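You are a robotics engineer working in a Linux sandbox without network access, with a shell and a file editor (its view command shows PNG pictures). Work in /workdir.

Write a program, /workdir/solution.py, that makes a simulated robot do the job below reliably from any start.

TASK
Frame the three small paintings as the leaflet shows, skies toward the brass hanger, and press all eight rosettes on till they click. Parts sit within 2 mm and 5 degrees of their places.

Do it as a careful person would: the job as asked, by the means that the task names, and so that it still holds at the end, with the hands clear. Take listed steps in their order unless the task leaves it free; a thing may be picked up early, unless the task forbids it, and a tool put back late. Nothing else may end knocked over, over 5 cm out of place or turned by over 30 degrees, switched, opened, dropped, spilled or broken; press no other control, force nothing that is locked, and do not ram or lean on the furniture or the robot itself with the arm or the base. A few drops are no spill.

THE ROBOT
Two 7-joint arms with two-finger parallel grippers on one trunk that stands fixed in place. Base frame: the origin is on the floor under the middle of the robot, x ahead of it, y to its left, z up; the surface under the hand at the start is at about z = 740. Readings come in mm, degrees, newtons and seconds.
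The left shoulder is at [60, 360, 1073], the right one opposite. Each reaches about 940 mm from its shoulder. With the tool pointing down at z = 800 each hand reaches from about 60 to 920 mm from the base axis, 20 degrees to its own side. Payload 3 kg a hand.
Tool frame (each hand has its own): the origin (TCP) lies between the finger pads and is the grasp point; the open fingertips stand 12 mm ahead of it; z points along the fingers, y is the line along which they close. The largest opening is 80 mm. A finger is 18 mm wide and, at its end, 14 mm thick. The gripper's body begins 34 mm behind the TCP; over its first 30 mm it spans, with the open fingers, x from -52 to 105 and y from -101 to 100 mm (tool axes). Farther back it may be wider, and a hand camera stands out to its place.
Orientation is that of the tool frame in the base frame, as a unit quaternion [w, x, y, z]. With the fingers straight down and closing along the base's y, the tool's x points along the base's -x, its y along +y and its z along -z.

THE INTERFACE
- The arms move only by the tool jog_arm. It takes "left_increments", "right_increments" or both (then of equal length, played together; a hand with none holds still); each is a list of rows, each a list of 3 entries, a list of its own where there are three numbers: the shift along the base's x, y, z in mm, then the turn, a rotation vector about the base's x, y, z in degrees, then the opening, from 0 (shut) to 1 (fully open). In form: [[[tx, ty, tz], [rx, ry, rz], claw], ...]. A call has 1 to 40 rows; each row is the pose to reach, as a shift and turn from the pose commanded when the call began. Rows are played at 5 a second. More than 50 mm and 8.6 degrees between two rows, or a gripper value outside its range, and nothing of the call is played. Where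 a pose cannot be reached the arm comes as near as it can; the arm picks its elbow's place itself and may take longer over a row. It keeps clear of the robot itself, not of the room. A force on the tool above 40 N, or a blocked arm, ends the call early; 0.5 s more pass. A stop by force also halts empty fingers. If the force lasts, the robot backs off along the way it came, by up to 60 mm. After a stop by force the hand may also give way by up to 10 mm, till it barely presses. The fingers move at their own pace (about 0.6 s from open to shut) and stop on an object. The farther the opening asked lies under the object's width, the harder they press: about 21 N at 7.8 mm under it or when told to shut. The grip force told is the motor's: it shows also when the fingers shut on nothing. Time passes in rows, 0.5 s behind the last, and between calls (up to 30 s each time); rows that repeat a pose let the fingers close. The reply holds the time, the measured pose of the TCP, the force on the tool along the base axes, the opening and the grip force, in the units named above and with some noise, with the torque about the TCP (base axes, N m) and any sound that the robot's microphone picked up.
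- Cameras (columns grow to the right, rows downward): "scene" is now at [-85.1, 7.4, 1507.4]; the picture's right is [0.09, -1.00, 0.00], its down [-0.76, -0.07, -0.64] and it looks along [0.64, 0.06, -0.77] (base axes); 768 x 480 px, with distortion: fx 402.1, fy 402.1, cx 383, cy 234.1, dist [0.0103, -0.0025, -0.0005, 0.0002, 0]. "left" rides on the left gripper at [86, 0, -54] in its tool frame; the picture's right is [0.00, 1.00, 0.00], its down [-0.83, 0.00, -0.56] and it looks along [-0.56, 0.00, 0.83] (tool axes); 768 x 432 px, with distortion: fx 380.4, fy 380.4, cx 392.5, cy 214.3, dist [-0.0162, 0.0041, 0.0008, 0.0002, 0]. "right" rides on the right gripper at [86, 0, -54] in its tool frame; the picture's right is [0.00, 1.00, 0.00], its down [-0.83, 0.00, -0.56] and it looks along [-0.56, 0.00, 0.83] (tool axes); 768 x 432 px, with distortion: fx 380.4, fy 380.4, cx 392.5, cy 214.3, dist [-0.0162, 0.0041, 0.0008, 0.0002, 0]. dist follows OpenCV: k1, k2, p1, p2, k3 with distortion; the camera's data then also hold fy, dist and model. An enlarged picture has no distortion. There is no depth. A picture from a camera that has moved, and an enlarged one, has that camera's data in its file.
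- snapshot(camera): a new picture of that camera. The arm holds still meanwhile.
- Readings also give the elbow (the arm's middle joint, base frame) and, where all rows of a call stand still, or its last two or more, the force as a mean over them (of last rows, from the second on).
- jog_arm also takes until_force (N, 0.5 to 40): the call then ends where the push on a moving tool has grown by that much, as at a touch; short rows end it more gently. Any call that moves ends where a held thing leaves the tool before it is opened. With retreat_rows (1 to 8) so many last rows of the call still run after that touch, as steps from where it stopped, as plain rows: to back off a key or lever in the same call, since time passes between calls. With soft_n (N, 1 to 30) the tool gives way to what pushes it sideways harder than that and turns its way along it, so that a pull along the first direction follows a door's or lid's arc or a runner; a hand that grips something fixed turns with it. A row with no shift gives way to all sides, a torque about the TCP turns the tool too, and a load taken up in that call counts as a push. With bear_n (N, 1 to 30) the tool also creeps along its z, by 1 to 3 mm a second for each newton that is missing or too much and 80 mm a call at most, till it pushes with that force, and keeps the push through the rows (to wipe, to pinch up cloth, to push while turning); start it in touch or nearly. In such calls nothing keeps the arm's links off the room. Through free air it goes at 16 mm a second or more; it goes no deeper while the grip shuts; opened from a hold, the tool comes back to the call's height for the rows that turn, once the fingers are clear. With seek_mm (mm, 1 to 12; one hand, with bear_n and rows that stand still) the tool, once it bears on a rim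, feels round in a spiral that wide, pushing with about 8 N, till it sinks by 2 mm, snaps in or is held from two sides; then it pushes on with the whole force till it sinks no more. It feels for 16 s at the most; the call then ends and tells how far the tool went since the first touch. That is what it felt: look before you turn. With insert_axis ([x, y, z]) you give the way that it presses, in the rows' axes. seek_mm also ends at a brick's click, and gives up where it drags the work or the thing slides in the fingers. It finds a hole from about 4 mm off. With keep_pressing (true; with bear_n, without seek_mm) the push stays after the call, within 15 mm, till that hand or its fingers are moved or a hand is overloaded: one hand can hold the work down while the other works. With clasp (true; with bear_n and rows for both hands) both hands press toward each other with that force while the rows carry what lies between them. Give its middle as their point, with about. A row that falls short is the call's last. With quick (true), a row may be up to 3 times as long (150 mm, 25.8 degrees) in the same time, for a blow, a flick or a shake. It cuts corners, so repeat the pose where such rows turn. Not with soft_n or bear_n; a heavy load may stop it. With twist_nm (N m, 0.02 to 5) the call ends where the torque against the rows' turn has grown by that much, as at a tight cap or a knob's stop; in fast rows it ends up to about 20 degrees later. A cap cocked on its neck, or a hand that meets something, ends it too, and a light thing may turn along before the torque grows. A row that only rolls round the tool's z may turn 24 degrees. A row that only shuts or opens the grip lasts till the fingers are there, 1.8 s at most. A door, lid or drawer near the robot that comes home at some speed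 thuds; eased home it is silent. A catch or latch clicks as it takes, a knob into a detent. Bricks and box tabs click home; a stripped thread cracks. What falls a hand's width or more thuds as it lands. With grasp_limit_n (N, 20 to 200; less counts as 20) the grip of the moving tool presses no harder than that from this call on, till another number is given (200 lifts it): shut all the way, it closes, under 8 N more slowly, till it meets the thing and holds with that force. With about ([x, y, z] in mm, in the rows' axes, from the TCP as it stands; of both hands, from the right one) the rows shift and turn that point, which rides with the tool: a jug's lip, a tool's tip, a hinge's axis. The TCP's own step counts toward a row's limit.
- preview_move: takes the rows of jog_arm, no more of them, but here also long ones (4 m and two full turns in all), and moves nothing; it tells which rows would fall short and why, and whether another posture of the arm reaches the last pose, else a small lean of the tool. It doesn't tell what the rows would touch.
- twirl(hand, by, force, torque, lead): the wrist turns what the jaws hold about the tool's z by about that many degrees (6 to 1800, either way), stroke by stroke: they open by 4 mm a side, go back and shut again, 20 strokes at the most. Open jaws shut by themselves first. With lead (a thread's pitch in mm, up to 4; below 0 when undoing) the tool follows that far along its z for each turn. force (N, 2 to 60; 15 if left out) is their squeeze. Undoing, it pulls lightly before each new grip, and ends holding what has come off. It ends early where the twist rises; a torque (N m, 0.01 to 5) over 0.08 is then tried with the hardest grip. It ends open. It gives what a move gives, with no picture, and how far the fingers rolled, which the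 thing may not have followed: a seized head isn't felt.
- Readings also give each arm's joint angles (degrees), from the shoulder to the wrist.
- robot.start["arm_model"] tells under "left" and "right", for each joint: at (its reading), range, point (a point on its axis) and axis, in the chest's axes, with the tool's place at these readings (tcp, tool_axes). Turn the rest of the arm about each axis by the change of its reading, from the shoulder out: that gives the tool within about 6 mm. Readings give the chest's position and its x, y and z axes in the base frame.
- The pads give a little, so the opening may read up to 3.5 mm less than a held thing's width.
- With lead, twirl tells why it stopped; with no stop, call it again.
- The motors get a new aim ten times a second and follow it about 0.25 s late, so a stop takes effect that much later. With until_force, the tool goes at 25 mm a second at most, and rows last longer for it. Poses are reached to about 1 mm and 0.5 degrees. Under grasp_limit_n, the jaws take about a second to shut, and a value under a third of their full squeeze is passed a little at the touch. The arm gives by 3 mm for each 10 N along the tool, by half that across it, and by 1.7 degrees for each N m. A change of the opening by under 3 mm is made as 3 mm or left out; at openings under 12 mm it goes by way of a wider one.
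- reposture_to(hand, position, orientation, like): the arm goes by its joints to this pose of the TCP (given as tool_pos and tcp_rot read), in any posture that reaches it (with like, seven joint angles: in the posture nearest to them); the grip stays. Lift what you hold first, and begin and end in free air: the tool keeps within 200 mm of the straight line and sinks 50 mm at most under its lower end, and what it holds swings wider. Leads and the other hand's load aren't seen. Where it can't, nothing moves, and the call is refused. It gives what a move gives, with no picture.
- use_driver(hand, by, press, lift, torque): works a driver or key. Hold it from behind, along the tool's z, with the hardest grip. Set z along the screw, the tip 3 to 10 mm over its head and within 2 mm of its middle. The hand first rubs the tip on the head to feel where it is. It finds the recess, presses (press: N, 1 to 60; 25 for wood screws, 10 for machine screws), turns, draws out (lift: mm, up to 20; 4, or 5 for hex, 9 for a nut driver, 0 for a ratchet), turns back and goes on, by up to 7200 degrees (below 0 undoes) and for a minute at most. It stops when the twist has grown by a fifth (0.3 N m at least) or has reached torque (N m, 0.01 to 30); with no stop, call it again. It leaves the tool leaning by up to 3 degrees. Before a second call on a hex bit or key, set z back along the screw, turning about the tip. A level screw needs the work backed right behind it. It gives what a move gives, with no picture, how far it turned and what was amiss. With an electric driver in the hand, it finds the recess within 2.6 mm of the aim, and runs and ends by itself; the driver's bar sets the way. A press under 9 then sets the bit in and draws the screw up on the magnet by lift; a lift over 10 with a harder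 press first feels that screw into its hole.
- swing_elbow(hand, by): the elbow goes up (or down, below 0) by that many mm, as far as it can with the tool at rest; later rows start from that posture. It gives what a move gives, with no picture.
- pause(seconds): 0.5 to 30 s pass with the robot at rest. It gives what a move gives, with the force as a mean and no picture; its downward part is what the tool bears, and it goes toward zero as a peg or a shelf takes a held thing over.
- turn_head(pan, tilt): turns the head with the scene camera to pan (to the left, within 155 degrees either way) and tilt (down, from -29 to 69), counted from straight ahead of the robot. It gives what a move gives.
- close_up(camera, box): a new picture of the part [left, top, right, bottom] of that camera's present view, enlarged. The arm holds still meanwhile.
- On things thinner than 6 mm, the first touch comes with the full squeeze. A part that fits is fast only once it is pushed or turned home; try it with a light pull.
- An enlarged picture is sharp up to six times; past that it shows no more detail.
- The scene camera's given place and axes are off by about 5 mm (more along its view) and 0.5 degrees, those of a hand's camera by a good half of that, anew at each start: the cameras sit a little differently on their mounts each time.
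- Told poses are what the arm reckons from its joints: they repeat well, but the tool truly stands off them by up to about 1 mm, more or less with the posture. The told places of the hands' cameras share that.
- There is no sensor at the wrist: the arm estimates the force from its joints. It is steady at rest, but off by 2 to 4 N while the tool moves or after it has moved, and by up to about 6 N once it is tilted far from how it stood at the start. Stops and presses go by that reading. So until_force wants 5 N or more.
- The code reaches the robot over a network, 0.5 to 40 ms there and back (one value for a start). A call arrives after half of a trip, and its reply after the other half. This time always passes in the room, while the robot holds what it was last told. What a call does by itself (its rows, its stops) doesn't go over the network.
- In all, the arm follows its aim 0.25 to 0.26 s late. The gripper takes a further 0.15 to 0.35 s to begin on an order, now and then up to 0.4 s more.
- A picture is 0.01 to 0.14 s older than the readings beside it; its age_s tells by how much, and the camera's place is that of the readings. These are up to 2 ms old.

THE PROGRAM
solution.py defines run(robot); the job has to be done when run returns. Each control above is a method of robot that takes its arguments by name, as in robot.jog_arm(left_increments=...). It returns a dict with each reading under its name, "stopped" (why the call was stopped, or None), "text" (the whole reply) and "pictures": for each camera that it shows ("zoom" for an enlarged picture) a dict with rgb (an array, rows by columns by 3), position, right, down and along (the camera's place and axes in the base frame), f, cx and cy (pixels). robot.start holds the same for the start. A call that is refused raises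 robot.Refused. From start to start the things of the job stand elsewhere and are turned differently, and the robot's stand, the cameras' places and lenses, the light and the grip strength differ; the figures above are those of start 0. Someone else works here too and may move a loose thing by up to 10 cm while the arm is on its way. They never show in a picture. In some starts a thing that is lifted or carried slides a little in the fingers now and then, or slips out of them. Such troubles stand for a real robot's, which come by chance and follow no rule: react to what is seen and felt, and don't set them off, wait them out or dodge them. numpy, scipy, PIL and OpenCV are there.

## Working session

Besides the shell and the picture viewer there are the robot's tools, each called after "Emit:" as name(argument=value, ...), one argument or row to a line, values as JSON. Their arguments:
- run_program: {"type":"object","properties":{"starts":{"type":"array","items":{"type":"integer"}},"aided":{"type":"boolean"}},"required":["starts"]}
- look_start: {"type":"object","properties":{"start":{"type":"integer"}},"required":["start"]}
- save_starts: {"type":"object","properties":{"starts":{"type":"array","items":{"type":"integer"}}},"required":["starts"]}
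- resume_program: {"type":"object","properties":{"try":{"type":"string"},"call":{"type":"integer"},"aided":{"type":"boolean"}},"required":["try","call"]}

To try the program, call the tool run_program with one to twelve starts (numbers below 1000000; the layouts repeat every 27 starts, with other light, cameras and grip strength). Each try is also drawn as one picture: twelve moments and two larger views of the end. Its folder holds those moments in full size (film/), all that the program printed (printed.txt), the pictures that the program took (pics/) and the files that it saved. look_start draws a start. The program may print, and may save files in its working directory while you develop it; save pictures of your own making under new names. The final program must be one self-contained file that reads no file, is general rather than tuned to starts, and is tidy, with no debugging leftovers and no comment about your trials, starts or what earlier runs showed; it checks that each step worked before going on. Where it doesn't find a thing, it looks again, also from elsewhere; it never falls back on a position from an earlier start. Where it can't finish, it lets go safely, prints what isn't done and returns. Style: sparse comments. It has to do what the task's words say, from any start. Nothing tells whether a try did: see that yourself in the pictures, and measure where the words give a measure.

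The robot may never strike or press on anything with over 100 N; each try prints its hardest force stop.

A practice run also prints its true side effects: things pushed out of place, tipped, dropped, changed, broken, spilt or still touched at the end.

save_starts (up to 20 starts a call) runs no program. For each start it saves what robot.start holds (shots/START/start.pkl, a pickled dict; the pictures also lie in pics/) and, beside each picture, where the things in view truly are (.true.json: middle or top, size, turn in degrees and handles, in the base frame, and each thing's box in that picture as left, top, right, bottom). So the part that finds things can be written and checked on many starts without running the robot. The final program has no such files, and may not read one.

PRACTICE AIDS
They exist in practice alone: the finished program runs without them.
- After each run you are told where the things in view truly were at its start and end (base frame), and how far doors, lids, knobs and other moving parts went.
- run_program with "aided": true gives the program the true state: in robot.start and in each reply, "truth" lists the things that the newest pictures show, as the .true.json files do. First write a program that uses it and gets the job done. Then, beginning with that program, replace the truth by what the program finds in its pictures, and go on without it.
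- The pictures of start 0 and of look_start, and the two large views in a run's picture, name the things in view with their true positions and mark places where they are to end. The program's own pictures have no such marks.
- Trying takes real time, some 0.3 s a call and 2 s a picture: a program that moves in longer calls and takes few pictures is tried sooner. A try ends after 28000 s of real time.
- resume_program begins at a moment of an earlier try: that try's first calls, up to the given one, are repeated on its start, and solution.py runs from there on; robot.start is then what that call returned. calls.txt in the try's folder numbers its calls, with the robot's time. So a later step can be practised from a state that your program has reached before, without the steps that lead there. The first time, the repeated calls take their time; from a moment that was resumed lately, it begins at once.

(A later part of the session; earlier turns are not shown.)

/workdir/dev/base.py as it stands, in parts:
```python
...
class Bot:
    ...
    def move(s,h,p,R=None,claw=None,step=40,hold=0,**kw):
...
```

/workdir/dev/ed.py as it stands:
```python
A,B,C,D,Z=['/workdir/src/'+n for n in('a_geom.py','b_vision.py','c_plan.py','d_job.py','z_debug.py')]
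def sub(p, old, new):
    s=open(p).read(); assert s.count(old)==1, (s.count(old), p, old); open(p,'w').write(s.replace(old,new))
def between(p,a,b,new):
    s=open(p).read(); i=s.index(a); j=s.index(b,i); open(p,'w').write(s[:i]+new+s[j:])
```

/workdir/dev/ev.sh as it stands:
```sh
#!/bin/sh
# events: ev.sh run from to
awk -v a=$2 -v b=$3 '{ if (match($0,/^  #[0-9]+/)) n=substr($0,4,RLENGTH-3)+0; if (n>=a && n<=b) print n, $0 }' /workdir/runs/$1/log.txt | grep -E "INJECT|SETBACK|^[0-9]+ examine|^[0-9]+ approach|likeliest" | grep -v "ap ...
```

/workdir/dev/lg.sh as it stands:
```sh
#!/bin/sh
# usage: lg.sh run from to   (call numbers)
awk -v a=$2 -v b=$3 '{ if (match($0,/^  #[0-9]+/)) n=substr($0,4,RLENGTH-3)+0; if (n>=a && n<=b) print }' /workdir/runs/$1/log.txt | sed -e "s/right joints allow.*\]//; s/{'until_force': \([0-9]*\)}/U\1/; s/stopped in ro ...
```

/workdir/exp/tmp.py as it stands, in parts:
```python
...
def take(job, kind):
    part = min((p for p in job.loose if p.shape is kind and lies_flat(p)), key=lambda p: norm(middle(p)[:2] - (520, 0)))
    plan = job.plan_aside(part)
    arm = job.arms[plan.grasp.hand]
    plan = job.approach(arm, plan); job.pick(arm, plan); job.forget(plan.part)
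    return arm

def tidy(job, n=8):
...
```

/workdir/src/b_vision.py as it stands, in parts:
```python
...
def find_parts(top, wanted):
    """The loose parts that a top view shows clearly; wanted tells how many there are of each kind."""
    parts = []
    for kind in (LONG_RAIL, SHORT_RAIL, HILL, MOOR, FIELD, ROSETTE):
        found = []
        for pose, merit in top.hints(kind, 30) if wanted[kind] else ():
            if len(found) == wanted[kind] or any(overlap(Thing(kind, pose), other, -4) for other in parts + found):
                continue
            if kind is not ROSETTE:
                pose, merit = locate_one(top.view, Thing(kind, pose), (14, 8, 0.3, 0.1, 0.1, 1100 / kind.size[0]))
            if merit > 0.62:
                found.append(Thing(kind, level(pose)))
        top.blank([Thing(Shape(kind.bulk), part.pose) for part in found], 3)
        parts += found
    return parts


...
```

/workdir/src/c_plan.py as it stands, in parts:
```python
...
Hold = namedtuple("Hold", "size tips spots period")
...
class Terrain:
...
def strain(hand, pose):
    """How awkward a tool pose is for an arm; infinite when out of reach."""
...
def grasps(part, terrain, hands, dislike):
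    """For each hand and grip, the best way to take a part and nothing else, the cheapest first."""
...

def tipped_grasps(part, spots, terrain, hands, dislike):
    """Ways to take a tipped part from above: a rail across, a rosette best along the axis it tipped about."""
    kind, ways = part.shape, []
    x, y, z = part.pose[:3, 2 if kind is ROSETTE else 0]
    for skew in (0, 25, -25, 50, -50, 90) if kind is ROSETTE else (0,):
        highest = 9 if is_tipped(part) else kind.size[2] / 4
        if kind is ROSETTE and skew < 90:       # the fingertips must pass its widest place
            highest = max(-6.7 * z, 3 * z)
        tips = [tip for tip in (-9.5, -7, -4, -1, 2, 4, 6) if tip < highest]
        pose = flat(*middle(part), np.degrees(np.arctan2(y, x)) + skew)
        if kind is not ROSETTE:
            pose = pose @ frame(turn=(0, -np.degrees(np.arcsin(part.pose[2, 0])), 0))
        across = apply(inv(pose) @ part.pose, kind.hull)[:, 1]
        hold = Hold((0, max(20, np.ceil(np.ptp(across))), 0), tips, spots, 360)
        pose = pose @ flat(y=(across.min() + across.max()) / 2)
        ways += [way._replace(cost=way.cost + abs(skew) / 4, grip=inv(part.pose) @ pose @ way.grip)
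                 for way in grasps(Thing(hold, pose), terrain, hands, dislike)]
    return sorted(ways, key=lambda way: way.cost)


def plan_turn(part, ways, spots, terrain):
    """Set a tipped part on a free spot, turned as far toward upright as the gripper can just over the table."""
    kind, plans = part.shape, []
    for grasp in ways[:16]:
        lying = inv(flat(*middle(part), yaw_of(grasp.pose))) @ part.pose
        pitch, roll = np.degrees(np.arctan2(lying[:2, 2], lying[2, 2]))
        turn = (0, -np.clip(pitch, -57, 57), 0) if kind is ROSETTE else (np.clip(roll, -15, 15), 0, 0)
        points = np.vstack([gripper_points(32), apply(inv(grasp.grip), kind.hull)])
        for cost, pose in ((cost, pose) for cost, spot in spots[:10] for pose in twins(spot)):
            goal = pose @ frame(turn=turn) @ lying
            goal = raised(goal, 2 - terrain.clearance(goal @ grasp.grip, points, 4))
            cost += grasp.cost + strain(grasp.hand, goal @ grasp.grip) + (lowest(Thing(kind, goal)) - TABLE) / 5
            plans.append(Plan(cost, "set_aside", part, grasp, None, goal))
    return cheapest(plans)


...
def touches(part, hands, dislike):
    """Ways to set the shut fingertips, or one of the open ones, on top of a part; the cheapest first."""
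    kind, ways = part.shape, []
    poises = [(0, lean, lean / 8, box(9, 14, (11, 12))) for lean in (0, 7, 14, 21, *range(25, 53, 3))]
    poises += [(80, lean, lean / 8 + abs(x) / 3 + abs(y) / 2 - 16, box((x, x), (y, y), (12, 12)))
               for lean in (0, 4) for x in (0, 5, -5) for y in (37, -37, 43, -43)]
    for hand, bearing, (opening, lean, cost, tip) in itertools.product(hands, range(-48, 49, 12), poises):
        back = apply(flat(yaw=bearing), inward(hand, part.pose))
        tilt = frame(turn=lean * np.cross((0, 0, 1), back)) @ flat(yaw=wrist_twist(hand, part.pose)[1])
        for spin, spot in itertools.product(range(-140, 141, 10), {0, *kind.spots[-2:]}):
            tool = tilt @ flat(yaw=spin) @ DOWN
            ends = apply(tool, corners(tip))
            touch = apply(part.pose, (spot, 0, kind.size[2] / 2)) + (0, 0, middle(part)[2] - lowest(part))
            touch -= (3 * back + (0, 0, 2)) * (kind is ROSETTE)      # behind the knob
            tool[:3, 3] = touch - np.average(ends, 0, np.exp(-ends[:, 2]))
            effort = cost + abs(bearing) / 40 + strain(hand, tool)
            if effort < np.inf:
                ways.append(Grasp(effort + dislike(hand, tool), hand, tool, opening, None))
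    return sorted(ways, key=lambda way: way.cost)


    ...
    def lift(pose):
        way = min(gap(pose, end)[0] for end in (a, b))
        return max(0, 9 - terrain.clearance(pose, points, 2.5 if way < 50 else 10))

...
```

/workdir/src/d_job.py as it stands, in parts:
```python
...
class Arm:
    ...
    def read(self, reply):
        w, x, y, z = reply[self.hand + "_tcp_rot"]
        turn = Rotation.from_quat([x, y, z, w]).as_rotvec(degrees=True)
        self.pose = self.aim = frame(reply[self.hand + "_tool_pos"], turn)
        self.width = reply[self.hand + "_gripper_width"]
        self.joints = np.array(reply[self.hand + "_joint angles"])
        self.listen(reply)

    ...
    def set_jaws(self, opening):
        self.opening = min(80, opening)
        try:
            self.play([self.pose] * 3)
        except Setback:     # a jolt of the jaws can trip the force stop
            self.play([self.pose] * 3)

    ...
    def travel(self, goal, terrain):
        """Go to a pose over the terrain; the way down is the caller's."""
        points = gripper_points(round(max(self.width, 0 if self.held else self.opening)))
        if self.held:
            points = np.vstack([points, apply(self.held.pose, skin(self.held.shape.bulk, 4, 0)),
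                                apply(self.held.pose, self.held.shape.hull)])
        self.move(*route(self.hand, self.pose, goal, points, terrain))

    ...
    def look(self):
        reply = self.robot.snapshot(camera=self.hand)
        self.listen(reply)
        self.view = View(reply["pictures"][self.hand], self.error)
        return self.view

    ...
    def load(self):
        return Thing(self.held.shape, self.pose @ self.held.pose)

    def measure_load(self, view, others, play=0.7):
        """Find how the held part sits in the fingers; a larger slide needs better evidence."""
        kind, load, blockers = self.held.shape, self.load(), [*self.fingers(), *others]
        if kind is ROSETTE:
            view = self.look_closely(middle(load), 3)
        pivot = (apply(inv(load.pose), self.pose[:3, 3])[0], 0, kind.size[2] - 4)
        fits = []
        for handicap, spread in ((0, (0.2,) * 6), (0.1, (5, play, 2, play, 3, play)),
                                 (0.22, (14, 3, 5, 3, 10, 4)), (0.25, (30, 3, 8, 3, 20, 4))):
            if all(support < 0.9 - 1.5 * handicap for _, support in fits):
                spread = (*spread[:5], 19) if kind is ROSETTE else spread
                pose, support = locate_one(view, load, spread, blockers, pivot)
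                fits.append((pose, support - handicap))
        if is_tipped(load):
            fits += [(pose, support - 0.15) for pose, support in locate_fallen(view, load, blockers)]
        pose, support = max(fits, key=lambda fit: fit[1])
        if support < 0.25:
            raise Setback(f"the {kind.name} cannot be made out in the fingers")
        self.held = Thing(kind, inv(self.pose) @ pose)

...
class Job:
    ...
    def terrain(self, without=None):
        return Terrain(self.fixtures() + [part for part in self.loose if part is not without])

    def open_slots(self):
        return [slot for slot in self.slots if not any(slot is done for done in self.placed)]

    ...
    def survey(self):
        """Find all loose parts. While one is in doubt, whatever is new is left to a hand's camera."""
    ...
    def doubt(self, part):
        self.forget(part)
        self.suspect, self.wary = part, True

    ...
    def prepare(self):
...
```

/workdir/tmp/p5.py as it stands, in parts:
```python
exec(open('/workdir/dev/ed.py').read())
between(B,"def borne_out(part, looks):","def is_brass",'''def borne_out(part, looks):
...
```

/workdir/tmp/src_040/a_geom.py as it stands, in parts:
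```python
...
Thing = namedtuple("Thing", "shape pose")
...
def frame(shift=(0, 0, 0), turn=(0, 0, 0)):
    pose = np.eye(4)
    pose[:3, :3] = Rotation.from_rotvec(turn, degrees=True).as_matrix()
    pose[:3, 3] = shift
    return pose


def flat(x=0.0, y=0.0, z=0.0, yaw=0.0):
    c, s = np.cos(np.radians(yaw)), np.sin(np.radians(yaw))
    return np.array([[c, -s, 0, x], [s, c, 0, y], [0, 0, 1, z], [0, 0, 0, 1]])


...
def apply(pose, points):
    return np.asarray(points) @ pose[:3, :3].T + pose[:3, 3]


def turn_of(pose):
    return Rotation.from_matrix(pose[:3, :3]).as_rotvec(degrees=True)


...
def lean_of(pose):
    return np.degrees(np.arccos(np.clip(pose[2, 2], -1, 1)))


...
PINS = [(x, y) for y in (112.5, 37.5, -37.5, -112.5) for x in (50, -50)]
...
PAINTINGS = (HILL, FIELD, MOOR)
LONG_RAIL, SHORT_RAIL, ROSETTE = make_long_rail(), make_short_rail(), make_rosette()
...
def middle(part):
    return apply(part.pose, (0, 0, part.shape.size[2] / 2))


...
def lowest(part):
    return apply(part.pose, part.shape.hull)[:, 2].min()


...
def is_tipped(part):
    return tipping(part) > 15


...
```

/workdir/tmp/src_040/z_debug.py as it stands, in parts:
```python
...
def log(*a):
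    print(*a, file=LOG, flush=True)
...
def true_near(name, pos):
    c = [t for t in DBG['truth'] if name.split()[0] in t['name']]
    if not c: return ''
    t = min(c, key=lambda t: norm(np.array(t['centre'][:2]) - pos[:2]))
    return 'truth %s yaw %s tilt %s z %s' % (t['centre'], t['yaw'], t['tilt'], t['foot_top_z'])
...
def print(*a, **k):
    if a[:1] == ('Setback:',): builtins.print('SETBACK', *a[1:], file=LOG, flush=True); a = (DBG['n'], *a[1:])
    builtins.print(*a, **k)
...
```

```bash
cd /workdir && python3 - <<'E'
exec(open('/workdir/dev/ed.py').read())
sub(B,"            if merit > 0.62:\n","            if merit > 0.65:\n")
between(C,"def tipped_grasps(","def plan_turn(",'''def tipped_grasps(part, spots, terrain, hands, dislike):
    """Ways to take a tipped part from above, with both fingertips past its widest place.

    A rosette is best taken along the axis it tipped about; the hand rolls some way with a painting.
    """
    kind, ways = part.shape, []
    x, y, z = part.pose[:3, 2 if kind is ROSETTE else 0]
    upright = flat(*middle(part), np.degrees(np.arctan2(y, x)))
    if kind is ROSETTE:
        poises = [(abs(skew) / 4, upright @ flat(yaw=skew), max(-6.7 * z, 3 * z)) for skew in (0, 25, -25, 50, -50)]
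        poises.append((22, upright @ flat(yaw=90), 9 if is_tipped(part) else 3))
    else:
        upright = upright @ frame(turn=(0, -np.degrees(np.arcsin(z)), 0))
        roll = turn_of(inv(upright) @ part.pose)[0]
        poises = [(abs(left) / 10, upright @ frame(turn=(roll - left, 0, 0)),
                   kind.size[2] / 4 - kind.size[1] / 2 * abs(np.sin(np.radians(left))))
                  for left in {np.clip(roll, -most, most) for most in (8, 14, 20)}]
        poises = [(0, upright, 9)] if is_tipped(part) else poises
    for cost, pose, highest in poises:
        tips = [tip for tip in (-9.5, -7, -4, -1, 2, 4, 6) if tip < highest]
        across = apply(inv(pose) @ part.pose, kind.hull)[:, 1]
        hold = Hold((0, max(20, np.ceil(np.ptp(across))), 0), tips, spots, 360)
        pose = pose @ flat(y=(across.min() + across.max()) / 2)
        ways += [way._replace(cost=way.cost + cost, grip=inv(part.pose) @ pose @ way.grip)
                 for way in grasps(Thing(hold, pose), terrain, hands, dislike)]
    return sorted(ways, key=lambda way: way.cost)


''')
sub(C,"""            touch = apply(part.pose, (spot, 0, kind.size[2] / 2)) + (0, 0, middle(part)[2] - lowest(part))
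""","""            touch = apply(part.pose, (spot, 0, kind.size[2] / 2)) + (0, 0, height)
""")
sub(C,"""    kind, ways = part.shape, []
    poises = [(0, lean""","""    kind, ways = part.shape, []
    height = middle(part)[2] - lowest(part) if is_tipped(part) else kind.size[2] / 2
    poises = [(0, lean""")
sub(D,"        if is_tipped(load):\n            fits +=","        if lean_of(load.pose) > 15:\n            fits +=")
E
cat exp.sh; cat > exp/e26.py <<'E'

def experiment(robot):
    job = Job(robot)
    job.prepare()
    rng = np.random.default_rng(int(abs(job.board[1, 3]) * 100))
    for k in range(7):
        kinds = [s.shape for s in job.open_slots() if s.shape in PAINTINGS]
        if not kinds: return
        kind = kinds[0]
        try:
            job.survey(); arm = take(job, kind)
        except Setback as e:
            log('SETBACK', e); print('take failed', e)
            if tidy(job)[-1:] in (['noplan'], ['GAVE UP']): return
            continue
        px, py = PINS[rng.integers(8)]
        px = -50 if rng.random() < .7 else px
        a = rng.uniform(0, 6.28); r = rng.uniform(5, 38)
        ways = [job.board @ flat(px + r * np.cos(a), py + r * np.sin(a), 44, yaw) for yaw in rng.uniform(0, 360, 30)]
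        tool = next(w @ inv(arm.held.pose) for w in ways if strain(arm.hand, w @ inv(arm.held.pose)) < 3)
        arm.travel(tool, job.terrain()); arm.move(tool)
        log('INJECTED DROP')
        job.doubt(arm.load()); arm.held = None
        arm.set_jaws(80); arm.lift(30); arm.look()
        print(true_near(kind.name, np.zeros(2))[6:], end=' | ')
        if tidy(job)[-1:] in (['noplan'], ['GAVE UP']): return
E
cat exp/base.py exp/e26.py > exp/tmp.py && ./exp.sh exp/tmp.py
```

```text
#!/bin/sh
cd /workdir
cat src/[a-y]_*.py src/z_debug.py "$1" > solution.py
cat >> solution.py <<'F'

def run(robot):
    try: experiment(Spy(robot))
    except Exception: log(traceback.format_exc()); print('EXC', traceback.format_exc()[-300:])
F
python3 -m py_compile solution.py
```

Emit:
run_program(
  starts=[64,65,67,62,63,66],
  aided=true,
)

```text
start 64: the program ran to its end; ended at 991 s after 457 calls; force stops 0; side effects: none; picture: runs/041_start64/film.png
truly, at the start (base frame, mm): small hill painting middle [762.0, -308.0, 744.0], turned -161.0 degrees; small field painting middle [639.0, -454.0, 744.0], turned 104.0 degrees; small moor painting middle [505.0, -92.0, 744.0], turned 30.0 degrees; long frame rail middle [579.0, 336.0, 749.0], turned 88.0 degrees; long frame rail middle [636.0, 319.0, 749.0], turned -88.0 degrees; short frame rail middle [467.0, 101.0, 749.0], turned -9.0 degrees; short frame rail middle [778.0, 243.0, 749.0], turned -30.0 degrees; short frame rail middle [874.0, 377.0, 749.0], turned 7.0 degrees; short frame rail middle [780.0, 507.0, 749.0], turned -63.0 degrees; brass rosette middle [772.0, -154.0, 747.0], turned 38.0 degrees; brass rosette middle [721.0, -229.0, 747.0], turned 165.0 degrees; brass rosette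 middle [659.0, -145.0, 747.0], turned 169.0 degrees; brass rosette middle [593.0, -328.0, 747.0], turned 119.0 degrees; brass rosette middle [788.0, -210.0, 747.0], turned -161.0 degrees; brass rosette middle [838.0, -61.0, 747.0], turned -49.0 degrees; brass rosette middle [724.0, -156.0, 747.0], turned 59.0 degrees
truly, at the end (base frame, mm): small hill painting middle [431.0, 0.0, 745.0], turned -45.0 degrees; small field painting middle [639.0, -454.0, 744.0], turned 104.0 degrees; small moor painting middle [505.0, -92.0, 744.0], turned 30.0 degrees; long frame rail middle [579.0, 336.0, 749.0], turned 88.0 degrees; long frame rail middle [636.0, 319.0, 749.0], turned -88.0 degrees; short frame rail middle [467.0, 101.0, 749.0], turned -9.0 degrees; short frame rail middle [778.0, 243.0, 749.0], turned -30.0 degrees; short frame rail middle [874.0, 377.0, 749.0], turned 7.0 degrees; short frame rail middle [780.0, 507.0, 749.0], turned -63.0 degrees; brass rosette middle [772.0, -154.0, 747.0], turned 38.0 degrees; brass rosette middle [721.0, -229.0, 747.0], turned 165.0 degrees; brass rosette middle [655.0, -155.0, 747.0], turned -175.0 degrees; brass rosette middle [593.0, -328.0, 747.0], turned 119.0 degrees; brass rosette middle [788.0, -210.0, 747.0], turned -161.0 degrees; brass rosette middle [838.0, -61.0, 747.0], turned -49.0 degrees; brass rosette middle [724.0, -156.0, 747.0], turned 59.0 degrees
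[740.0, -26.0, 767.0] yaw 146.0 tilt 25 z [746.0, 789.0] | 107 0 set_aside ! 0 set_aside
[662.0, -113.0, 760.0] yaw -111.0 tilt 35 z [740.0, 781.0] | 184 0 drag 0 set_aside
[750.0, -107.0, 764.0] yaw 35.0 tilt 31 z [739.0, 788.0] | 244 0 set_aside
[631.0, -58.0, 752.0] yaw 128.0 tilt 6 z [742.0, 762.0] | 297 0 set_aside
[634.0, -76.0, 765.0] yaw -84.0 tilt 31 z [740.0, 790.0] | 350 0 set_aside
[681.0, 15.0, 765.0] yaw 78.0 tilt 28 z [746.0, 785.0] | 403 0 set_aside
[640.0, -32.0, 764.0] yaw 81.0 tilt 27 z [740.0, 789.0] | 457 0 set_aside

start 65: the program ran to its end; ended at 86 s after 41 calls; force stops 0; side effects: fr hill is still touched; picture: runs/041_start65/film.png
truly, at the start (base frame, mm): small hill painting middle [531.0, -399.0, 744.0], turned 111.0 degrees; small field painting middle [604.0, -263.0, 744.0], turned -49.0 degrees; small moor painting middle [474.0, -106.0, 744.0], turned 69.0 degrees; long frame rail middle [554.0, 367.0, 749.0], turned -90.0 degrees; long frame rail middle [621.0, 338.0, 749.0], turned -97.0 degrees; short frame rail middle [777.0, 222.0, 749.0], turned 7.0 degrees; short frame rail middle [708.0, 483.0, 749.0], turned -112.0 degrees; short frame rail middle [762.0, 324.0, 749.0], turned 4.0 degrees; short frame rail middle [411.0, 395.0, 749.0], turned 97.0 degrees; brass rosette middle [503.0, 104.0, 747.0], turned -154.0 degrees; brass rosette middle [759.0, -310.0, 747.0], turned -103.0 degrees; brass rosette middle [835.0, -445.0, 747.0], turned -177.0 degrees; brass rosette middle [796.0, -82.0, 747.0], turned -107.0 degrees; brass rosette middle [653.0, -135.0, 747.0], turned -14.0 degrees; brass rosette middle [731.0, -249.0, 747.0], turned 107.0 degrees; brass rosette middle [615.0,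 -434.0, 747.0], turned -69.0 degrees
truly, at the end (base frame, mm): small hill painting middle [614.0, 127.0, 779.0], turned -149.0 degrees; small field painting middle [604.0, -263.0, 744.0], turned -49.0 degrees; small moor painting middle [474.0, -106.0, 744.0], turned 69.0 degrees; long frame rail middle [554.0, 367.0, 749.0], turned -90.0 degrees; long frame rail middle [621.0, 338.0, 749.0], turned -97.0 degrees; short frame rail middle [777.0, 222.0, 749.0], turned 7.0 degrees; short frame rail middle [708.0, 483.0, 749.0], turned -112.0 degrees; short frame rail middle [762.0, 324.0, 749.0], turned 4.0 degrees; short frame rail middle [411.0, 395.0, 749.0], turned 97.0 degrees; brass rosette middle [503.0, 104.0, 747.0], turned -154.0 degrees; brass rosette middle [759.0, -310.0, 747.0], turned -103.0 degrees; brass rosette middle [835.0, -445.0, 747.0], turned -177.0 degrees; brass rosette middle [796.0, -82.0, 747.0], turned -107.0 degrees; brass rosette middle [653.0, -135.0, 747.0], turned -14.0 degrees; brass rosette middle [731.0, -249.0, 747.0], turned 107.0 degrees; brass rosette middle [615.0, -434.0, 747.0], turned -69.0 degrees
EXC  move
    return self.play(poses[1:] + poses[-1:], **options)
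           ~~~~~~~~~^^^^^^^^^^^^^^^^^^^^^^^^^^^^^^^^^^^
  File "solution.py", line 1085, in play
    raise Setback(f"the {self.held.shape.name} slipped out of the fingers")
<run_path>.Setback: the hill painting slipped out of the fingers

start 67: the program ran to its end; ended at 695 s after 361 calls; force stops 0; side effects: none; picture: runs/041_start67/film.png
truly, at the start (base frame, mm): small hill painting middle [681.0, -244.0, 744.0], turned 90.0 degrees; small field painting middle [543.0, -458.0, 744.0], turned -45.0 degrees; small moor painting middle [448.0, -84.0, 744.0], turned -67.0 degrees; long frame rail middle [445.0, 287.0, 749.0], turned 80.0 degrees; long frame rail middle [797.0, 460.0, 749.0], turned -162.0 degrees; short frame rail middle [522.0, 83.0, 749.0], turned -95.0 degrees; short frame rail middle [838.0, 299.0, 749.0], turned 2.0 degrees; short frame rail middle [778.0, 362.0, 749.0], turned -2.0 degrees; short frame rail middle [549.0, 293.0, 749.0], turned 66.0 degrees; brass rosette middle [640.0, -386.0, 747.0], turned 142.0 degrees; brass rosette middle [701.0, -343.0, 747.0], turned 1.0 degrees; brass rosette middle [755.0, -341.0, 747.0], turned 153.0 degrees; brass rosette middle [739.0, -176.0, 747.0], turned 12.0 degrees; brass rosette middle [845.0, -306.0, 747.0], turned -27.0 degrees; brass rosette middle [542.0, -35.0, 747.0], turned -2.0 degrees; brass rosette middle [908.0, -212.0, 747.0], turned -97.0 degrees
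truly, at the end (base frame, mm): small hill painting middle [530.0, -151.0, 745.0], turned -45.0 degrees; small field painting middle [543.0, -458.0, 744.0], turned -45.0 degrees; small moor painting middle [448.0, -84.0, 744.0], turned -67.0 degrees; long frame rail middle [445.0, 287.0, 749.0], turned 80.0 degrees; long frame rail middle [797.0, 460.0, 749.0], turned -162.0 degrees; short frame rail middle [522.0, 83.0, 749.0], turned -95.0 degrees; short frame rail middle [838.0, 299.0, 749.0], turned 2.0 degrees; short frame rail middle [778.0, 362.0, 749.0], turned -2.0 degrees; short frame rail middle [549.0, 293.0, 749.0], turned 66.0 degrees; brass rosette middle [640.0, -386.0, 747.0], turned 142.0 degrees; brass rosette middle [701.0, -343.0, 747.0], turned 1.0 degrees; brass rosette middle [755.0, -341.0, 747.0], turned 153.0 degrees; brass rosette middle [739.0, -176.0, 747.0], turned 12.0 degrees; brass rosette middle [845.0, -306.0, 747.0], turned -27.0 degrees; brass rosette middle [542.0, -35.0, 747.0], turned -2.0 degrees; brass rosette middle [908.0, -212.0, 747.0], turned -97.0 degrees
[690.0, -55.0, 754.0] yaw -66.0 tilt 0 z [749.0, 758.0] | 81 0 set_aside
[610.0, -118.0, 750.0] yaw -104.0 tilt 11 z [740.0, 760.0] | 131 0 set_aside
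[579.0, 55.0, 751.0] yaw -155.0 tilt 10 z [740.0, 763.0] | 184 0 set_aside
[636.0, 47.0, 766.0] yaw 38.0 tilt 21 z [746.0, 787.0] | 243 0 set_aside
[672.0, 61.0, 753.0] yaw -150.0 tilt 0 z [749.0, 758.0] | 295 0 set_aside
take failed the hill painting is not where it was
308 
[585.0, 81.0, 764.0] yaw -65.0 tilt 30 z [739.0, 788.0] | 361 0 set_aside

start 62: the program ran to its end; ended at 853 s after 433 calls; force stops 0; side effects: none; picture: runs/041_start62/film.png
truly, at the start (base frame, mm): small hill painting middle [629.0, -309.0, 744.0], turned -89.0 degrees; small field painting middle [408.0, -276.0, 744.0], turned 85.0 degrees; small moor painting middle [436.0, 28.0, 744.0], turned 82.0 degrees; long frame rail middle [469.0, 340.0, 749.0], turned 42.0 degrees; long frame rail middle [620.0, 341.0, 749.0], turned -93.0 degrees; short frame rail middle [745.0, 201.0, 749.0], turned 8.0 degrees; short frame rail middle [761.0, 344.0, 749.0], turned 178.0 degrees; short frame rail middle [491.0, 149.0, 749.0], turned 7.0 degrees; short frame rail middle [758.0, 433.0, 749.0], turned 5.0 degrees; brass rosette middle [800.0, -31.0, 747.0], turned -49.0 degrees; brass rosette middle [532.0, -155.0, 747.0], turned -87.0 degrees; brass rosette middle [804.0, -375.0, 747.0], turned -27.0 degrees; brass rosette middle [904.0, -229.0, 747.0], turned -26.0 degrees; brass rosette middle [640.0, -123.0, 747.0], turned 113.0 degrees; brass rosette middle [744.0, -308.0, 747.0], turned -126.0 degrees; brass rosette middle [494.0, -386.0, 747.0], turned 99.0 degrees
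truly, at the end (base frame, mm): small hill painting middle [479.0, -77.0, 744.0], turned 89.0 degrees; small field painting middle [408.0, -276.0, 744.0], turned 85.0 degrees; small moor painting middle [436.0, 28.0, 744.0], turned 82.0 degrees; long frame rail middle [469.0, 340.0, 749.0], turned 42.0 degrees; long frame rail middle [620.0, 341.0, 749.0], turned -93.0 degrees; short frame rail middle [745.0, 201.0, 749.0], turned 8.0 degrees; short frame rail middle [761.0, 344.0, 749.0], turned 178.0 degrees; short frame rail middle [491.0, 149.0, 749.0], turned 7.0 degrees; short frame rail middle [758.0, 433.0, 749.0], turned 5.0 degrees; brass rosette middle [800.0, -31.0, 747.0], turned -49.0 degrees; brass rosette middle [532.0, -155.0, 747.0], turned -87.0 degrees; brass rosette middle [804.0, -375.0, 747.0], turned -27.0 degrees; brass rosette middle [904.0, -229.0, 747.0], turned -26.0 degrees; brass rosette middle [641.0, -124.0, 747.0], turned 113.0 degrees; brass rosette middle [744.0, -308.0, 747.0], turned -126.0 degrees; brass rosette middle [494.0, -386.0, 747.0], turned 99.0 degrees
[686.0, -59.0, 754.0] yaw -57.0 tilt 0 z [749.0, 758.0] | 80 0 set_aside
[601.0, -114.0, 753.0] yaw -114.0 tilt 10 z [740.0, 766.0] | 131 0 set_aside
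[578.0, 54.0, 751.0] yaw -147.0 tilt 9 z [740.0, 762.0] | 190 0 set_aside !
[629.0, 47.0, 767.0] yaw 48.0 tilt 25 z [746.0, 788.0] | 247 0 set_aside
[676.0, 58.0, 754.0] yaw -143.0 tilt 0 z [749.0, 758.0] | 325 0 set_aside ! 0 set_aside
[585.0, 83.0, 764.0] yaw -66.0 tilt 30 z [739.0, 788.0] | 379 0 set_aside
[625.0, -99.0, 768.0] yaw 118.0 tilt 27 z [748.0, 789.0] | 433 0 set_aside

start 63: the program ran to its end; ended at 187 s after 94 calls; force stops 0; side effects: fr hill is still touched; picture: runs/041_start63/film.png
truly, at the start (base frame, mm): small hill painting middle [388.0, -341.0, 744.0], turned -98.0 degrees; small field painting middle [853.0, -362.0, 744.0], turned -167.0 degrees; small moor painting middle [656.0, -484.0, 744.0], turned 88.0 degrees; long frame rail middle [356.0, 116.0, 749.0], turned 66.0 degrees; long frame rail middle [501.0, 75.0, 749.0], turned -76.0 degrees; short frame rail middle [674.0, 184.0, 749.0], turned -176.0 degrees; short frame rail middle [700.0, 369.0, 749.0], turned -32.0 degrees; short frame rail middle [674.0, 272.0, 749.0], turned 174.0 degrees; short frame rail middle [838.0, 182.0, 749.0], turned 84.0 degrees; brass rosette middle [615.0, -196.0, 747.0], turned -97.0 degrees; brass rosette middle [483.0, -163.0, 747.0], turned 173.0 degrees; brass rosette middle [527.0, -227.0, 747.0], turned 88.0 degrees; brass rosette middle [789.0, -279.0, 747.0], turned -163.0 degrees; brass rosette middle [788.0, 52.0, 747.0], turned 44.0 degrees; brass rosette middle [588.0, -249.0, 747.0], turned -177.0 degrees; brass rosette middle [583.0, -366.0, 747.0], turned -95.0 degrees
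truly, at the end (base frame, mm): small hill painting middle [456.0, -77.0, 756.0], turned -180.0 degrees; small field painting middle [853.0, -362.0, 744.0], turned -167.0 degrees; small moor painting middle [656.0, -484.0, 744.0], turned 88.0 degrees; long frame rail middle [356.0, 116.0, 749.0], turned 66.0 degrees; long frame rail middle [501.0, 75.0, 749.0], turned -76.0 degrees; short frame rail middle [674.0, 185.0, 749.0], turned -176.0 degrees; short frame rail middle [700.0, 369.0, 749.0], turned -32.0 degrees; short frame rail middle [674.0, 272.0, 749.0], turned 174.0 degrees; short frame rail middle [838.0, 182.0, 749.0], turned 84.0 degrees; brass rosette middle [615.0, -196.0, 747.0], turned -97.0 degrees; brass rosette middle [483.0, -163.0, 747.0], turned 173.0 degrees; brass rosette middle [527.0, -227.0, 747.0], turned 88.0 degrees; brass rosette middle [789.0, -279.0, 747.0], turned -163.0 degrees; brass rosette middle [788.0, 52.0, 747.0], turned 44.0 degrees; brass rosette middle [588.0, -249.0, 747.0], turned -177.0 degrees; brass rosette middle [583.0, -366.0, 747.0], turned -95.0 degrees
[588.0, 122.0, 750.0] yaw 122.0 tilt 11 z [740.0, 760.0] | 82 0 set_aside
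EXC aceback (most recent call last):
  File "solution.py", line 1964, in run
    try: experiment(Spy(robot))
         ~~~~~~~~~~^^^^^^^^^^^^
  File "solution.py", line 1955, in experiment
    tool = next(w @ inv(arm.held.pose) for w in ways if strain(arm.hand, w @ inv(arm.held.pose)) < 3)
StopIteration

start 66: the program ran to its end; ended at 783 s after 388 calls; force stops 0; side effects: none; picture: runs/041_start66/film.png
truly, at the start (base frame, mm): small hill painting middle [671.0, -258.0, 744.0], turned 37.0 degrees; small field painting middle [464.0, -169.0, 744.0], turned -163.0 degrees; small moor painting middle [490.0, -15.0, 744.0], turned 1.0 degrees; long frame rail middle [443.0, 241.0, 749.0], turned -70.0 degrees; long frame rail middle [581.0, 395.0, 749.0], turned -109.0 degrees; short frame rail middle [891.0, 481.0, 749.0], turned 3.0 degrees; short frame rail middle [706.0, 218.0, 749.0], turned 179.0 degrees; short frame rail middle [769.0, 349.0, 749.0], turned -12.0 degrees; short frame rail middle [775.0, 423.0, 749.0], turned -5.0 degrees; brass rosette middle [495.0, -398.0, 747.0], turned 79.0 degrees; brass rosette middle [906.0, -265.0, 747.0], turned 173.0 degrees; brass rosette middle [782.0, -246.0, 747.0], turned -168.0 degrees; brass rosette middle [593.0, -343.0, 747.0], turned 111.0 degrees; brass rosette middle [826.0, -184.0, 747.0], turned 173.0 degrees; brass rosette middle [696.0, -126.0, 747.0], turned 114.0 degrees; brass rosette middle [824.0, -329.0, 747.0], turned 27.0 degrees
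truly, at the end (base frame, mm): small hill painting middle [382.0, 25.0, 745.0], turned 0.0 degrees; small field painting middle [464.0, -169.0, 744.0], turned -163.0 degrees; small moor painting middle [490.0, -15.0, 745.0], turned 1.0 degrees; long frame rail middle [443.0, 241.0, 749.0], turned -70.0 degrees; long frame rail middle [581.0, 395.0, 749.0], turned -109.0 degrees; short frame rail middle [891.0, 481.0, 749.0], turned 3.0 degrees; short frame rail middle [706.0, 218.0, 749.0], turned 179.0 degrees; short frame rail middle [769.0, 349.0, 749.0], turned -12.0 degrees; short frame rail middle [775.0, 423.0, 749.0], turned -5.0 degrees; brass rosette middle [495.0, -398.0, 747.0], turned 79.0 degrees; brass rosette middle [906.0, -265.0, 747.0], turned 173.0 degrees; brass rosette middle [782.0, -246.0, 747.0], turned -168.0 degrees; brass rosette middle [593.0, -343.0, 747.0], turned 111.0 degrees; brass rosette middle [826.0, -184.0, 747.0], turned 173.0 degrees; brass rosette middle [696.0, -126.0, 747.0], turned 114.0 degrees; brass rosette middle [824.0, -329.0, 747.0], turned 27.0 degrees
take failed the hill painting is not where it was
41 
[682.0, -98.0, 756.0] yaw -150.0 tilt 5 z [747.0, 764.0] | 121 0 set_aside ! 0 set_aside
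[578.0, 55.0, 762.0] yaw 115.0 tilt 27 z [740.0, 785.0] | 173 0 set_aside
[578.0, -70.0, 751.0] yaw -33.0 tilt 9 z [740.0, 763.0] | 232 0 set_aside
[578.0, 158.0, 750.0] yaw -23.0 tilt 11 z [740.0, 760.0] | 284 0 set_aside
[580.0, -72.0, 763.0] yaw 59.0 tilt 28 z [740.0, 787.0] | 336 0 set_aside
[630.0, 95.0, 767.0] yaw -44.0 tilt 22 z [746.0, 788.0] | 388 0 set_aside
```

```bash
cd /workdir; for s in 62 64 66 67; do echo == $s; sh dev/ev.sh 041_start$s 0 999 150 | grep -E "SETBACK|False"; done; sh dev/lg.sh 041_start64 62 82 190 | grep -v genexpr
```

```text
== 62
174 SETBACK the hill painting slipped out of the fingers
217 examine hill painting guess [668. 45. 744.5 91. ] -> False T [629.0, 47.0, 767.0] yaw 48.0 tilt 25 z [746.0, 788.0] 
290 SETBACK the hill painting slipped out of the fingers
== 64
72 SETBACK the hill painting slipped out of the fingers
211 examine hill painting guess [ 780. -119. 744.5 65. ] -> False T [750.0, -107.0, 764.0] yaw 35.0 tilt 31 z [739.0, 788.0] 
215 examine hill painting guess [ 768. -147. 744.5 -113. ] -> False T [750.0, -107.0, 764.0] yaw 35.0 tilt 31 z [739.0, 788.0] 
== 66
36 SETBACK the hill painting is not where it was
85 SETBACK the hill painting slipped out of the fingers
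== 67
211 examine hill painting guess [672. 45. 744.5 91. ] -> False T [636.0, 47.0, 766.0] yaw 38.0 tilt 21 z [746.0, 787.0] 
215 examine hill painting guess [688. 25. 744.5 -9. ] -> False T [636.0, 47.0, 766.0] yaw 38.0 tilt 21 z [746.0, 787.0] 
302 SETBACK the hill painting is not where it was
 #62 jog_ r n26 [ 281.35 453.26 -119.77] -> [631.1, -196.1, 880.2] w 79.8 F [-0.3, -0.6, 0.7] t 135.3 
 #63 jog_ r n9 [ 90.19 144.3 -38.1 ] -> [721.7, -52.9, 841.9] w 79.8 F [1.6, -1.4, 0.1] t 137.7 
 fit74 inspect hill painting q 0.91 d [-0.09 -0.2 -0.57 -0.44 0.22 0.1 ] at [ 742.25 -22.11 763.31 -124.11] truth [740.0, -26.0, 767.0] yaw 146.0 tilt 25 z [746.0, 789.0]
 #65 jog_ r n5 [ 16.69 25.17 -43.9 ] -> [737.6, -27.5, 798.4] w 73.8 F [1.9, 0.3, 0.3] t 139.8 
 #66 jog_ r n2 [ 0.79 -0.23 -0.4 ] U8 -> [738.5, -27.3, 798.1] w 73.8 F [1.9, -0.6, -0.2] t 140.7 
 fit75 approach hill painting q 0.64 d [ 0.06 0.02 0.58 -0.27 0.16 -0.01] at [ 742.09 -22.34 763.81 -124.01] truth [740.0, -26.0, 767.0] yaw 146.0 tilt 25 z [746.0, 789.0]
approach SET_ASIDE hill painting at [ 741.18 -23.67 767.39 -124.02] tip 0 foot 40.9 -> [430. 0.] cost 0.9 right tool [738.95 -26.93 778. 55.89] open 74 grip [ 0. 16.2 0. ] (11.0s)
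 #68 jog_ r n7 [ 0.56 0.8 -20. ] U7 -> [739.8, -26.3, 777.8] w 73.8 F [0.8, 0.5, 0.7] t 142.8 
 #69 jog_ r n3 [ 0.85 0.63 -0.2 ] -> [740.5, -26.4, 777.7] w 57.0 F [1.0, 0.1, -0.2] t 144.5 
 #70 jog_ r n3 [ 0. 0. 12.] -> [740.8, -26.4, 789.2] w 57.0 F [2.6, 0.3, -2.0] t 145.6 
 fit76 measure_load hill painting q 0.64 d [ 0.21 0.65 -0.03 0.08 0.11 0.19] at [ 745.14 -21.27 774.41 -124.19] 
 fit77 measure_load hill painting q 0.85 d [ 1.59 -0.33 1.98 0.25 0.23 0.07] at [ 743.17 -22.45 775.65 -124.37] 
measure_load tool in part [ -1.62 0.37 14.22 -0.35 0.39 179.93] tip 0 (0.3s)
 #72 jog_ r n17 [-309.39 27.28 -22.98] -> [665.3, -19.5, 801.0] w 0.0 F [1.1, 1.1, -0.4] t 147.9 stopped in row 5 (right hand): the held thing left the tool; the commanded pose is now the me
SETBACK the hill painting slipped out of the fingers
 #73 paus r n1 0 -> [665.4, -19.4, 801.0] w 0.0 F [1.1, 0.8, -0.4] t 149.4 
 #74 jog_ r n3 [ 0. 0. 59.] -> [664.8, -19.2, 859.8] w 0.0 F [0.5, -0.4, 0.2] t 150.6 
 #75 jog_ r n26 [-238.48 -477.88 106.21] -> [426.2, -497.9, 965.8] w 79.8 F [-0.8, -0.6, 0.3] t 157.0 
 #76 jog_ r n9 [ -76.2 -152.1 34.2] -> [351.0, -649.7, 1000.3] w 79.8 F [2.1, -1.8, -0.2] t 159.3 
 #79 jog_ r n26 [ 255.61 458.23 -109.41] -> [606.5, -191.1, 890.9] w 79.8 F [0.3, -1.0, 0.0] t 168.1 
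 #80 jog_ r n10 [ 92.13 164.6 -39.4 ] -> [698.2, -26.2, 851.7] w 79.8 F [1.1, 0.4, 1.4] t 170.6 
 #82 jog_ r n13 [-9.21 0.41 -0.2 ] -> [689.3, -26.8, 851.6] w 79.8 F [0.3, -1.0, 1.2] t 174.7 
examine hill painting guess [ 712. -19. 744.5 -126. ] -> hill painting at [ 701.69 -19.76 753.65 -124.78] tip 0 foot 9.2 truth [701.0, -21.0, 753.0] yaw 145.0 tilt 0 z [749.0, 758.0] (16.4s)
 fit117 likeliest #83 q 0.94 hill painting at [ 701.69 -19.76 753.65 -124.78] tip 0 foot 9.2
 fit119 likeliest #83 q 0.61 hill painting at [ 702.17 -23.97 760.41 -121.31] tip 0 foot 32.4
```

```bash
cd /workdir && sh dev/lg.sh 041_start66 30 37 220; sh dev/lg.sh 041_start67 296 303 220; grep -c "slipped" runs/040_*/log.txt runs/035_*/log.txt | tr '\n' ' '
```

```text
 #32 jog_ r n26 [ 321.71 394.02 -174.2 ] -> [671.6, -255.9, 825.8] w 79.9 F [-1.7, 0.7, -2.1] t 72.6 
 #33 jog_ r n1 [ 0.01 -0.38 0.4 ] -> [671.5, -256.0, 825.7] w 79.9 F [-1.8, 0.5, -1.9] t 73.3 
 fit24 inspect hill painting q 0.89 d [ 0.19 -0.88 -0.37 -0.02 0.05 -0.17] at [ 672.2 -255.6 739.63 126.73] truth [671.0, -258.0, 744.0] yaw 37.0 tilt 0 z [740.0, 749.0]
 fit25 inspect rosette q 0.82 d [ 4.86 0.29 -0.01 0. 0.01 -14.66] at [ 688.86 -338.71 739.99 -14.66] truth [593.0, -343.0, 747.0] yaw 111.0 tilt 0 z [740.0, 753.0]
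 #35 jog_ r n5 [ 0.86 0.2 -49.5 ] -> [673.1, -256.3, 776.8] w 74.1 F [-2.0, 1.2, -1.1] t 76.0 
 #36 jog_ r n2 [-0.74 0.5 -0.6 ] U8 -> [672.0, -255.5, 776.0] w 74.1 F [-1.4, -0.2, -0.5] t 76.9 
 fit26 approach hill painting q 0.12 d [ 6.93 7.69 0.16 0.06 -0.07 -1.09] at [ 662.04 -254.85 740.16 125.64] truth [585.0, -207.0, 745.0] yaw 33.0 tilt 0 z [740.0, 749.0]
SETBACK the hill painting is not where it was
 #298 jog_ r n26 [ 59.02 515.41 -128.01] -> [409.1, -134.3, 872.4] w 80.0 F [0.5, -0.3, 0.9] t 581.6 
 #299 jog_ r n10 [ 21.17 185.16 -46.2 ] -> [429.6, 51.0, 825.5] w 80.0 F [0.3, -1.0, 0.3] t 584.1 
 fit324 inspect short rail q 0.94 d [-0.29 -0.03 -0.02 -0.03 0.06 0. ] at [523.44 83.05 739.98 84.96] truth [522.0, 83.0, 749.0] yaw -95.0 tilt 0 z [740.0, 758.0]
 fit325 inspect hill painting q 0.93 d [ 1.3 -0.32 -0.05 0.03 0.11 -0.37] at [429.97 49.57 739.95 -89.84] truth [429.0, 50.0, 745.0] yaw -180.0 tilt 0 z [740.0, 749.0]
 #301 jog_ r n5 [ 0.37 -1.52 -49.3 ] -> [430.4, 49.2, 776.8] w 73.9 F [0.3, -0.6, -0.2] t 586.2 
 #302 jog_ r n2 [-0.43 0.28 -0.6 ] U8 -> [430.3, 48.9, 775.6] w 73.9 F [0.2, -0.3, 0.0] t 587.1 
 fit326 approach hill painting q 0.04 d [ 1.5 -2.75 0.01 -0.01 0.02 0.49] at [427.22 47.98 740.01 -89.35] truth [350.0, 76.0, 745.0] yaw -180.0 tilt 0 z [740.0, 749.0]
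SETBACK the hill painting is not where it was
runs/040_start62/log.txt:3 runs/040_start63/log.txt:0 runs/040_start64/log.txt:0 runs/040_start65/log.txt:2 runs/040_start66/log.txt:0 runs/040_start67/log.txt:0 runs/040_start68/log.txt:0 runs/040_start69/log.txt:0 runs/040_start70/log.txt:1 runs/040_start71/log.txt:0 runs/040_start72/log.txt:1 runs/040_start73/log.txt:0 runs/035_start41/log.txt:1 runs/035_start42/log.txt:1 runs/035_start43/log.txt:0 runs/035_start44/log.txt:2 runs/035_start45/log.txt:0 runs/035_start46/log.txt:0 runs/035_start47/log.txt:1 runs/035_start48/log.txt:0 
```

```bash
cd /workdir && grep -n "force\|stopped" runs/040_start72/log.txt | grep -v "as was asked" | grep "stopped" | cut -c1-260; sh dev/lg.sh 040_start72 70 92 190 | grep -v genexpr
```

```text
288:  #186 jog_ r n2 [  0.02   0.72 -13.16] {'until_force': 6} -> [530.3, -74.5, 754.4] w 19.2 F [-2.3, -0.1, 3.0] t 332.8 stopped in row 2 (right hand): the force on the tool passed its limit at 40 N (the readings are from after the stop); the commanded pose 
585:  #410 jog_ l n18 [162.55 299.12  29.75]  -> [512.7, 12.9, 779.5] w 0.0 F [2.5, 1.4, 0.9] t 687.6 stopped in row 8 (left hand): the held thing left the tool; the commanded pose is now the measured one
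 #70 jog_ r n7 [ 0.18 0.27 -20. ] U7 -> [584.2, -384.1, 756.6] w 73.9 F [-1.6, -0.7, 1.8] t 125.9 
 #71 jog_ r n3 [0.66 0.13 0.4 ] -> [584.2, -384.0, 756.5] w 56.6 F [-1.4, -0.6, 1.9] t 127.5 
 #72 jog_ r n3 [ 0. 0. 12.] -> [584.1, -383.8, 768.1] w 56.6 F [-0.9, 0.4, -0.9] t 128.6 
 fit42 measure_load field painting q 0.82 d [ 0.59 -0.45 -0.3 -0.06 0.03 -0.02] at [ 583.42 -383.82 751.6 -147.76] 
measure_load tool in part [ -0.59 0.43 16.5 0.05 0.09 -179.98] tip 0 (0.2s)
 #74 jog_ r n26 [ 75.86 464.84 31.68] -> [660.6, 80.6, 800.4] w 56.6 F [-1.5, -1.4, 0.2] t 134.5 
 #75 jog_ r n1 [-0.64 0.44 -0.62] -> [659.5, 81.4, 799.3] w 56.6 F [-0.8, -1.4, 0.5] t 135.2 
 #76 jog_ r n2 [ 0.46 -0.36 -27.8 ] U8 -> [659.9, 81.5, 771.7] w 56.6 F [-1.5, -1.8, 1.8] t 137.0 
 fit43 measure_load field painting q 0.51 d [ 0.52 0.17 -0.35 -0.08 0.34 -0.03] at [661.01 81.47 754.85 0.06] 
 fit44 measure_load field painting q 0.74 d [-0.25 0.48 -1.26 -0.33 1.11 -0. ] at [660.17 81.76 753.93 0.09] 
measure_load tool in part [ -0.59 -0.34 17.76 1.8 0.61 -179.96] tip 0 (0.1s)
 fit45 measure_board board q 0.88 d [-0.45 0.56 0.19 -0.05 0.07 -0.07] at [660.1 81.39 740.19 -0.27] 
sight [ 0.05 0.36 7.75 -0.23 0.96 0.36] xy 0.60 top 8.39 (1.5s)
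 #78 jog_ r n2 [-0.42 0.03 -1.55] U8 -> [660.0, 81.2, 770.2] w 56.6 F [-0.8, -0.8, 1.1] t 138.1 
 #79 jog_ r n3 [ 0. 0. -6.] U9 -> [660.3, 81.0, 765.3] w 56.6 F [-1.1, -1.5, 4.0] t 139.2 
 #80 jog_ r n2 [ 0. 0. -1.] U9 -> [660.2, 80.8, 764.0] w 56.6 F [-2.4, -2.0, 4.1] t 140.2 
 fit46 measure_load field painting q 0.67 d [-0.02 0.11 -0.1 0.02 -0.24 -0.07] at [660.83 81.24 746.14 0.02] 
 fit47 measure_load field painting q 0.75 d [ 0.46 0.53 0.38 0.25 -0.68 -0.36] at [661.35 81.68 746.63 -0.27] 
measure_load tool in part [ -0.52 -0.45 17.86 1.43 0.58 -179.9 ] tip 0 (0.4s)
 fit48 measure_board board q 0.80 d [ 0.15 0.1 0.07 -0.07 0.13 0.03] at [660.25 81.49 740.07 -0.24] 
sight [ 0.57 -0.26 0.07 0.04 -0.48 0.25] xy 0.80 top 0.36 (1.6s)
 #82 jog_ r n3 [ 0.67 -0.27 1.05] -> [660.2, 80.9, 764.0] w 61.8 F [-1.9, -0.5, 1.2] t 141.5 
 #83 jog_ r n3 [ 0. 0. 45.] -> [660.3, 80.4, 809.5] w 61.8 F [-0.5, -0.5, 1.3] t 142.6 
 #84 jog_ r n3 [0. 0. 0.] -> [660.2, 80.5, 809.4] w 0.0 F [-0.8, -0.5, 1.2] t 144.7 
 #85 jog_ r n4 [ 0. 0. 15.] -> [660.5, 80.7, 823.7] w 79.4 F [-0.8, -1.0, 1.0] t 146.0 
 fit49 measure_board board q 0.87 d [-0.2 0.27 0.03 -0.04 0.02 -0. ] at [660.05 81.76 740.03 -0.24] 
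 fit50 looks_seated field painting q 0.95 d [ 2.01 0.51 0.83 0.08 -1.83 0.28] at [662.07 82.26 746.86 0.05] truth [662.0, 81.0, 752.0] yaw -90.0 tilt 2 z [746.0, 758.0]
 #87 jog_ r n26 [-7.7 -4.27 12.3 ] -> [652.8, 77.0, 837.4] w 79.4 F [-1.4, -0.6, 1.1] t 152.0 
 #88 jog_ r n1 [ 0. -0.57 -1.4 ] -> [653.0, 76.0, 835.1] w 79.4 F [-1.6, -0.8, 1.0] t 152.7 
 fit51 measure_board board q 0.84 d [ 0.71 -0.83 0.05 0.08 -0.1 0.02] at [660.76 80.93 740.05 -0.21] 
 fit52 looks_seated field painting q 0.82 d [ 2.71 0.68 1.25 0.07 -2.1 0.29] at [663.45 81.59 747.31 0.08] truth [662.0, 81.0, 752.0] yaw -90.0 tilt 2 z [746.0, 758.0]
SETBACK the field painting does not sit right
 #90 jog_ r n2 [ 0. 0. 24.9] -> [652.9, 75.8, 860.0] w 79.4 F [-1.4, 0.2, 0.7] t 153.8 
 #91 jog_ r n26 [-204.66 -490.41 94.59] -> [448.3, -414.3, 955.2] w 79.4 F [-0.9, -0.6, 0.8] t 159.6 
 #92 jog_ r n13 [ -98.3 -235.7 44.8] -> [349.6, -650.4, 999.2] w 79.4 F [-1.2, 0.7, 1.3] t 162.7 
```

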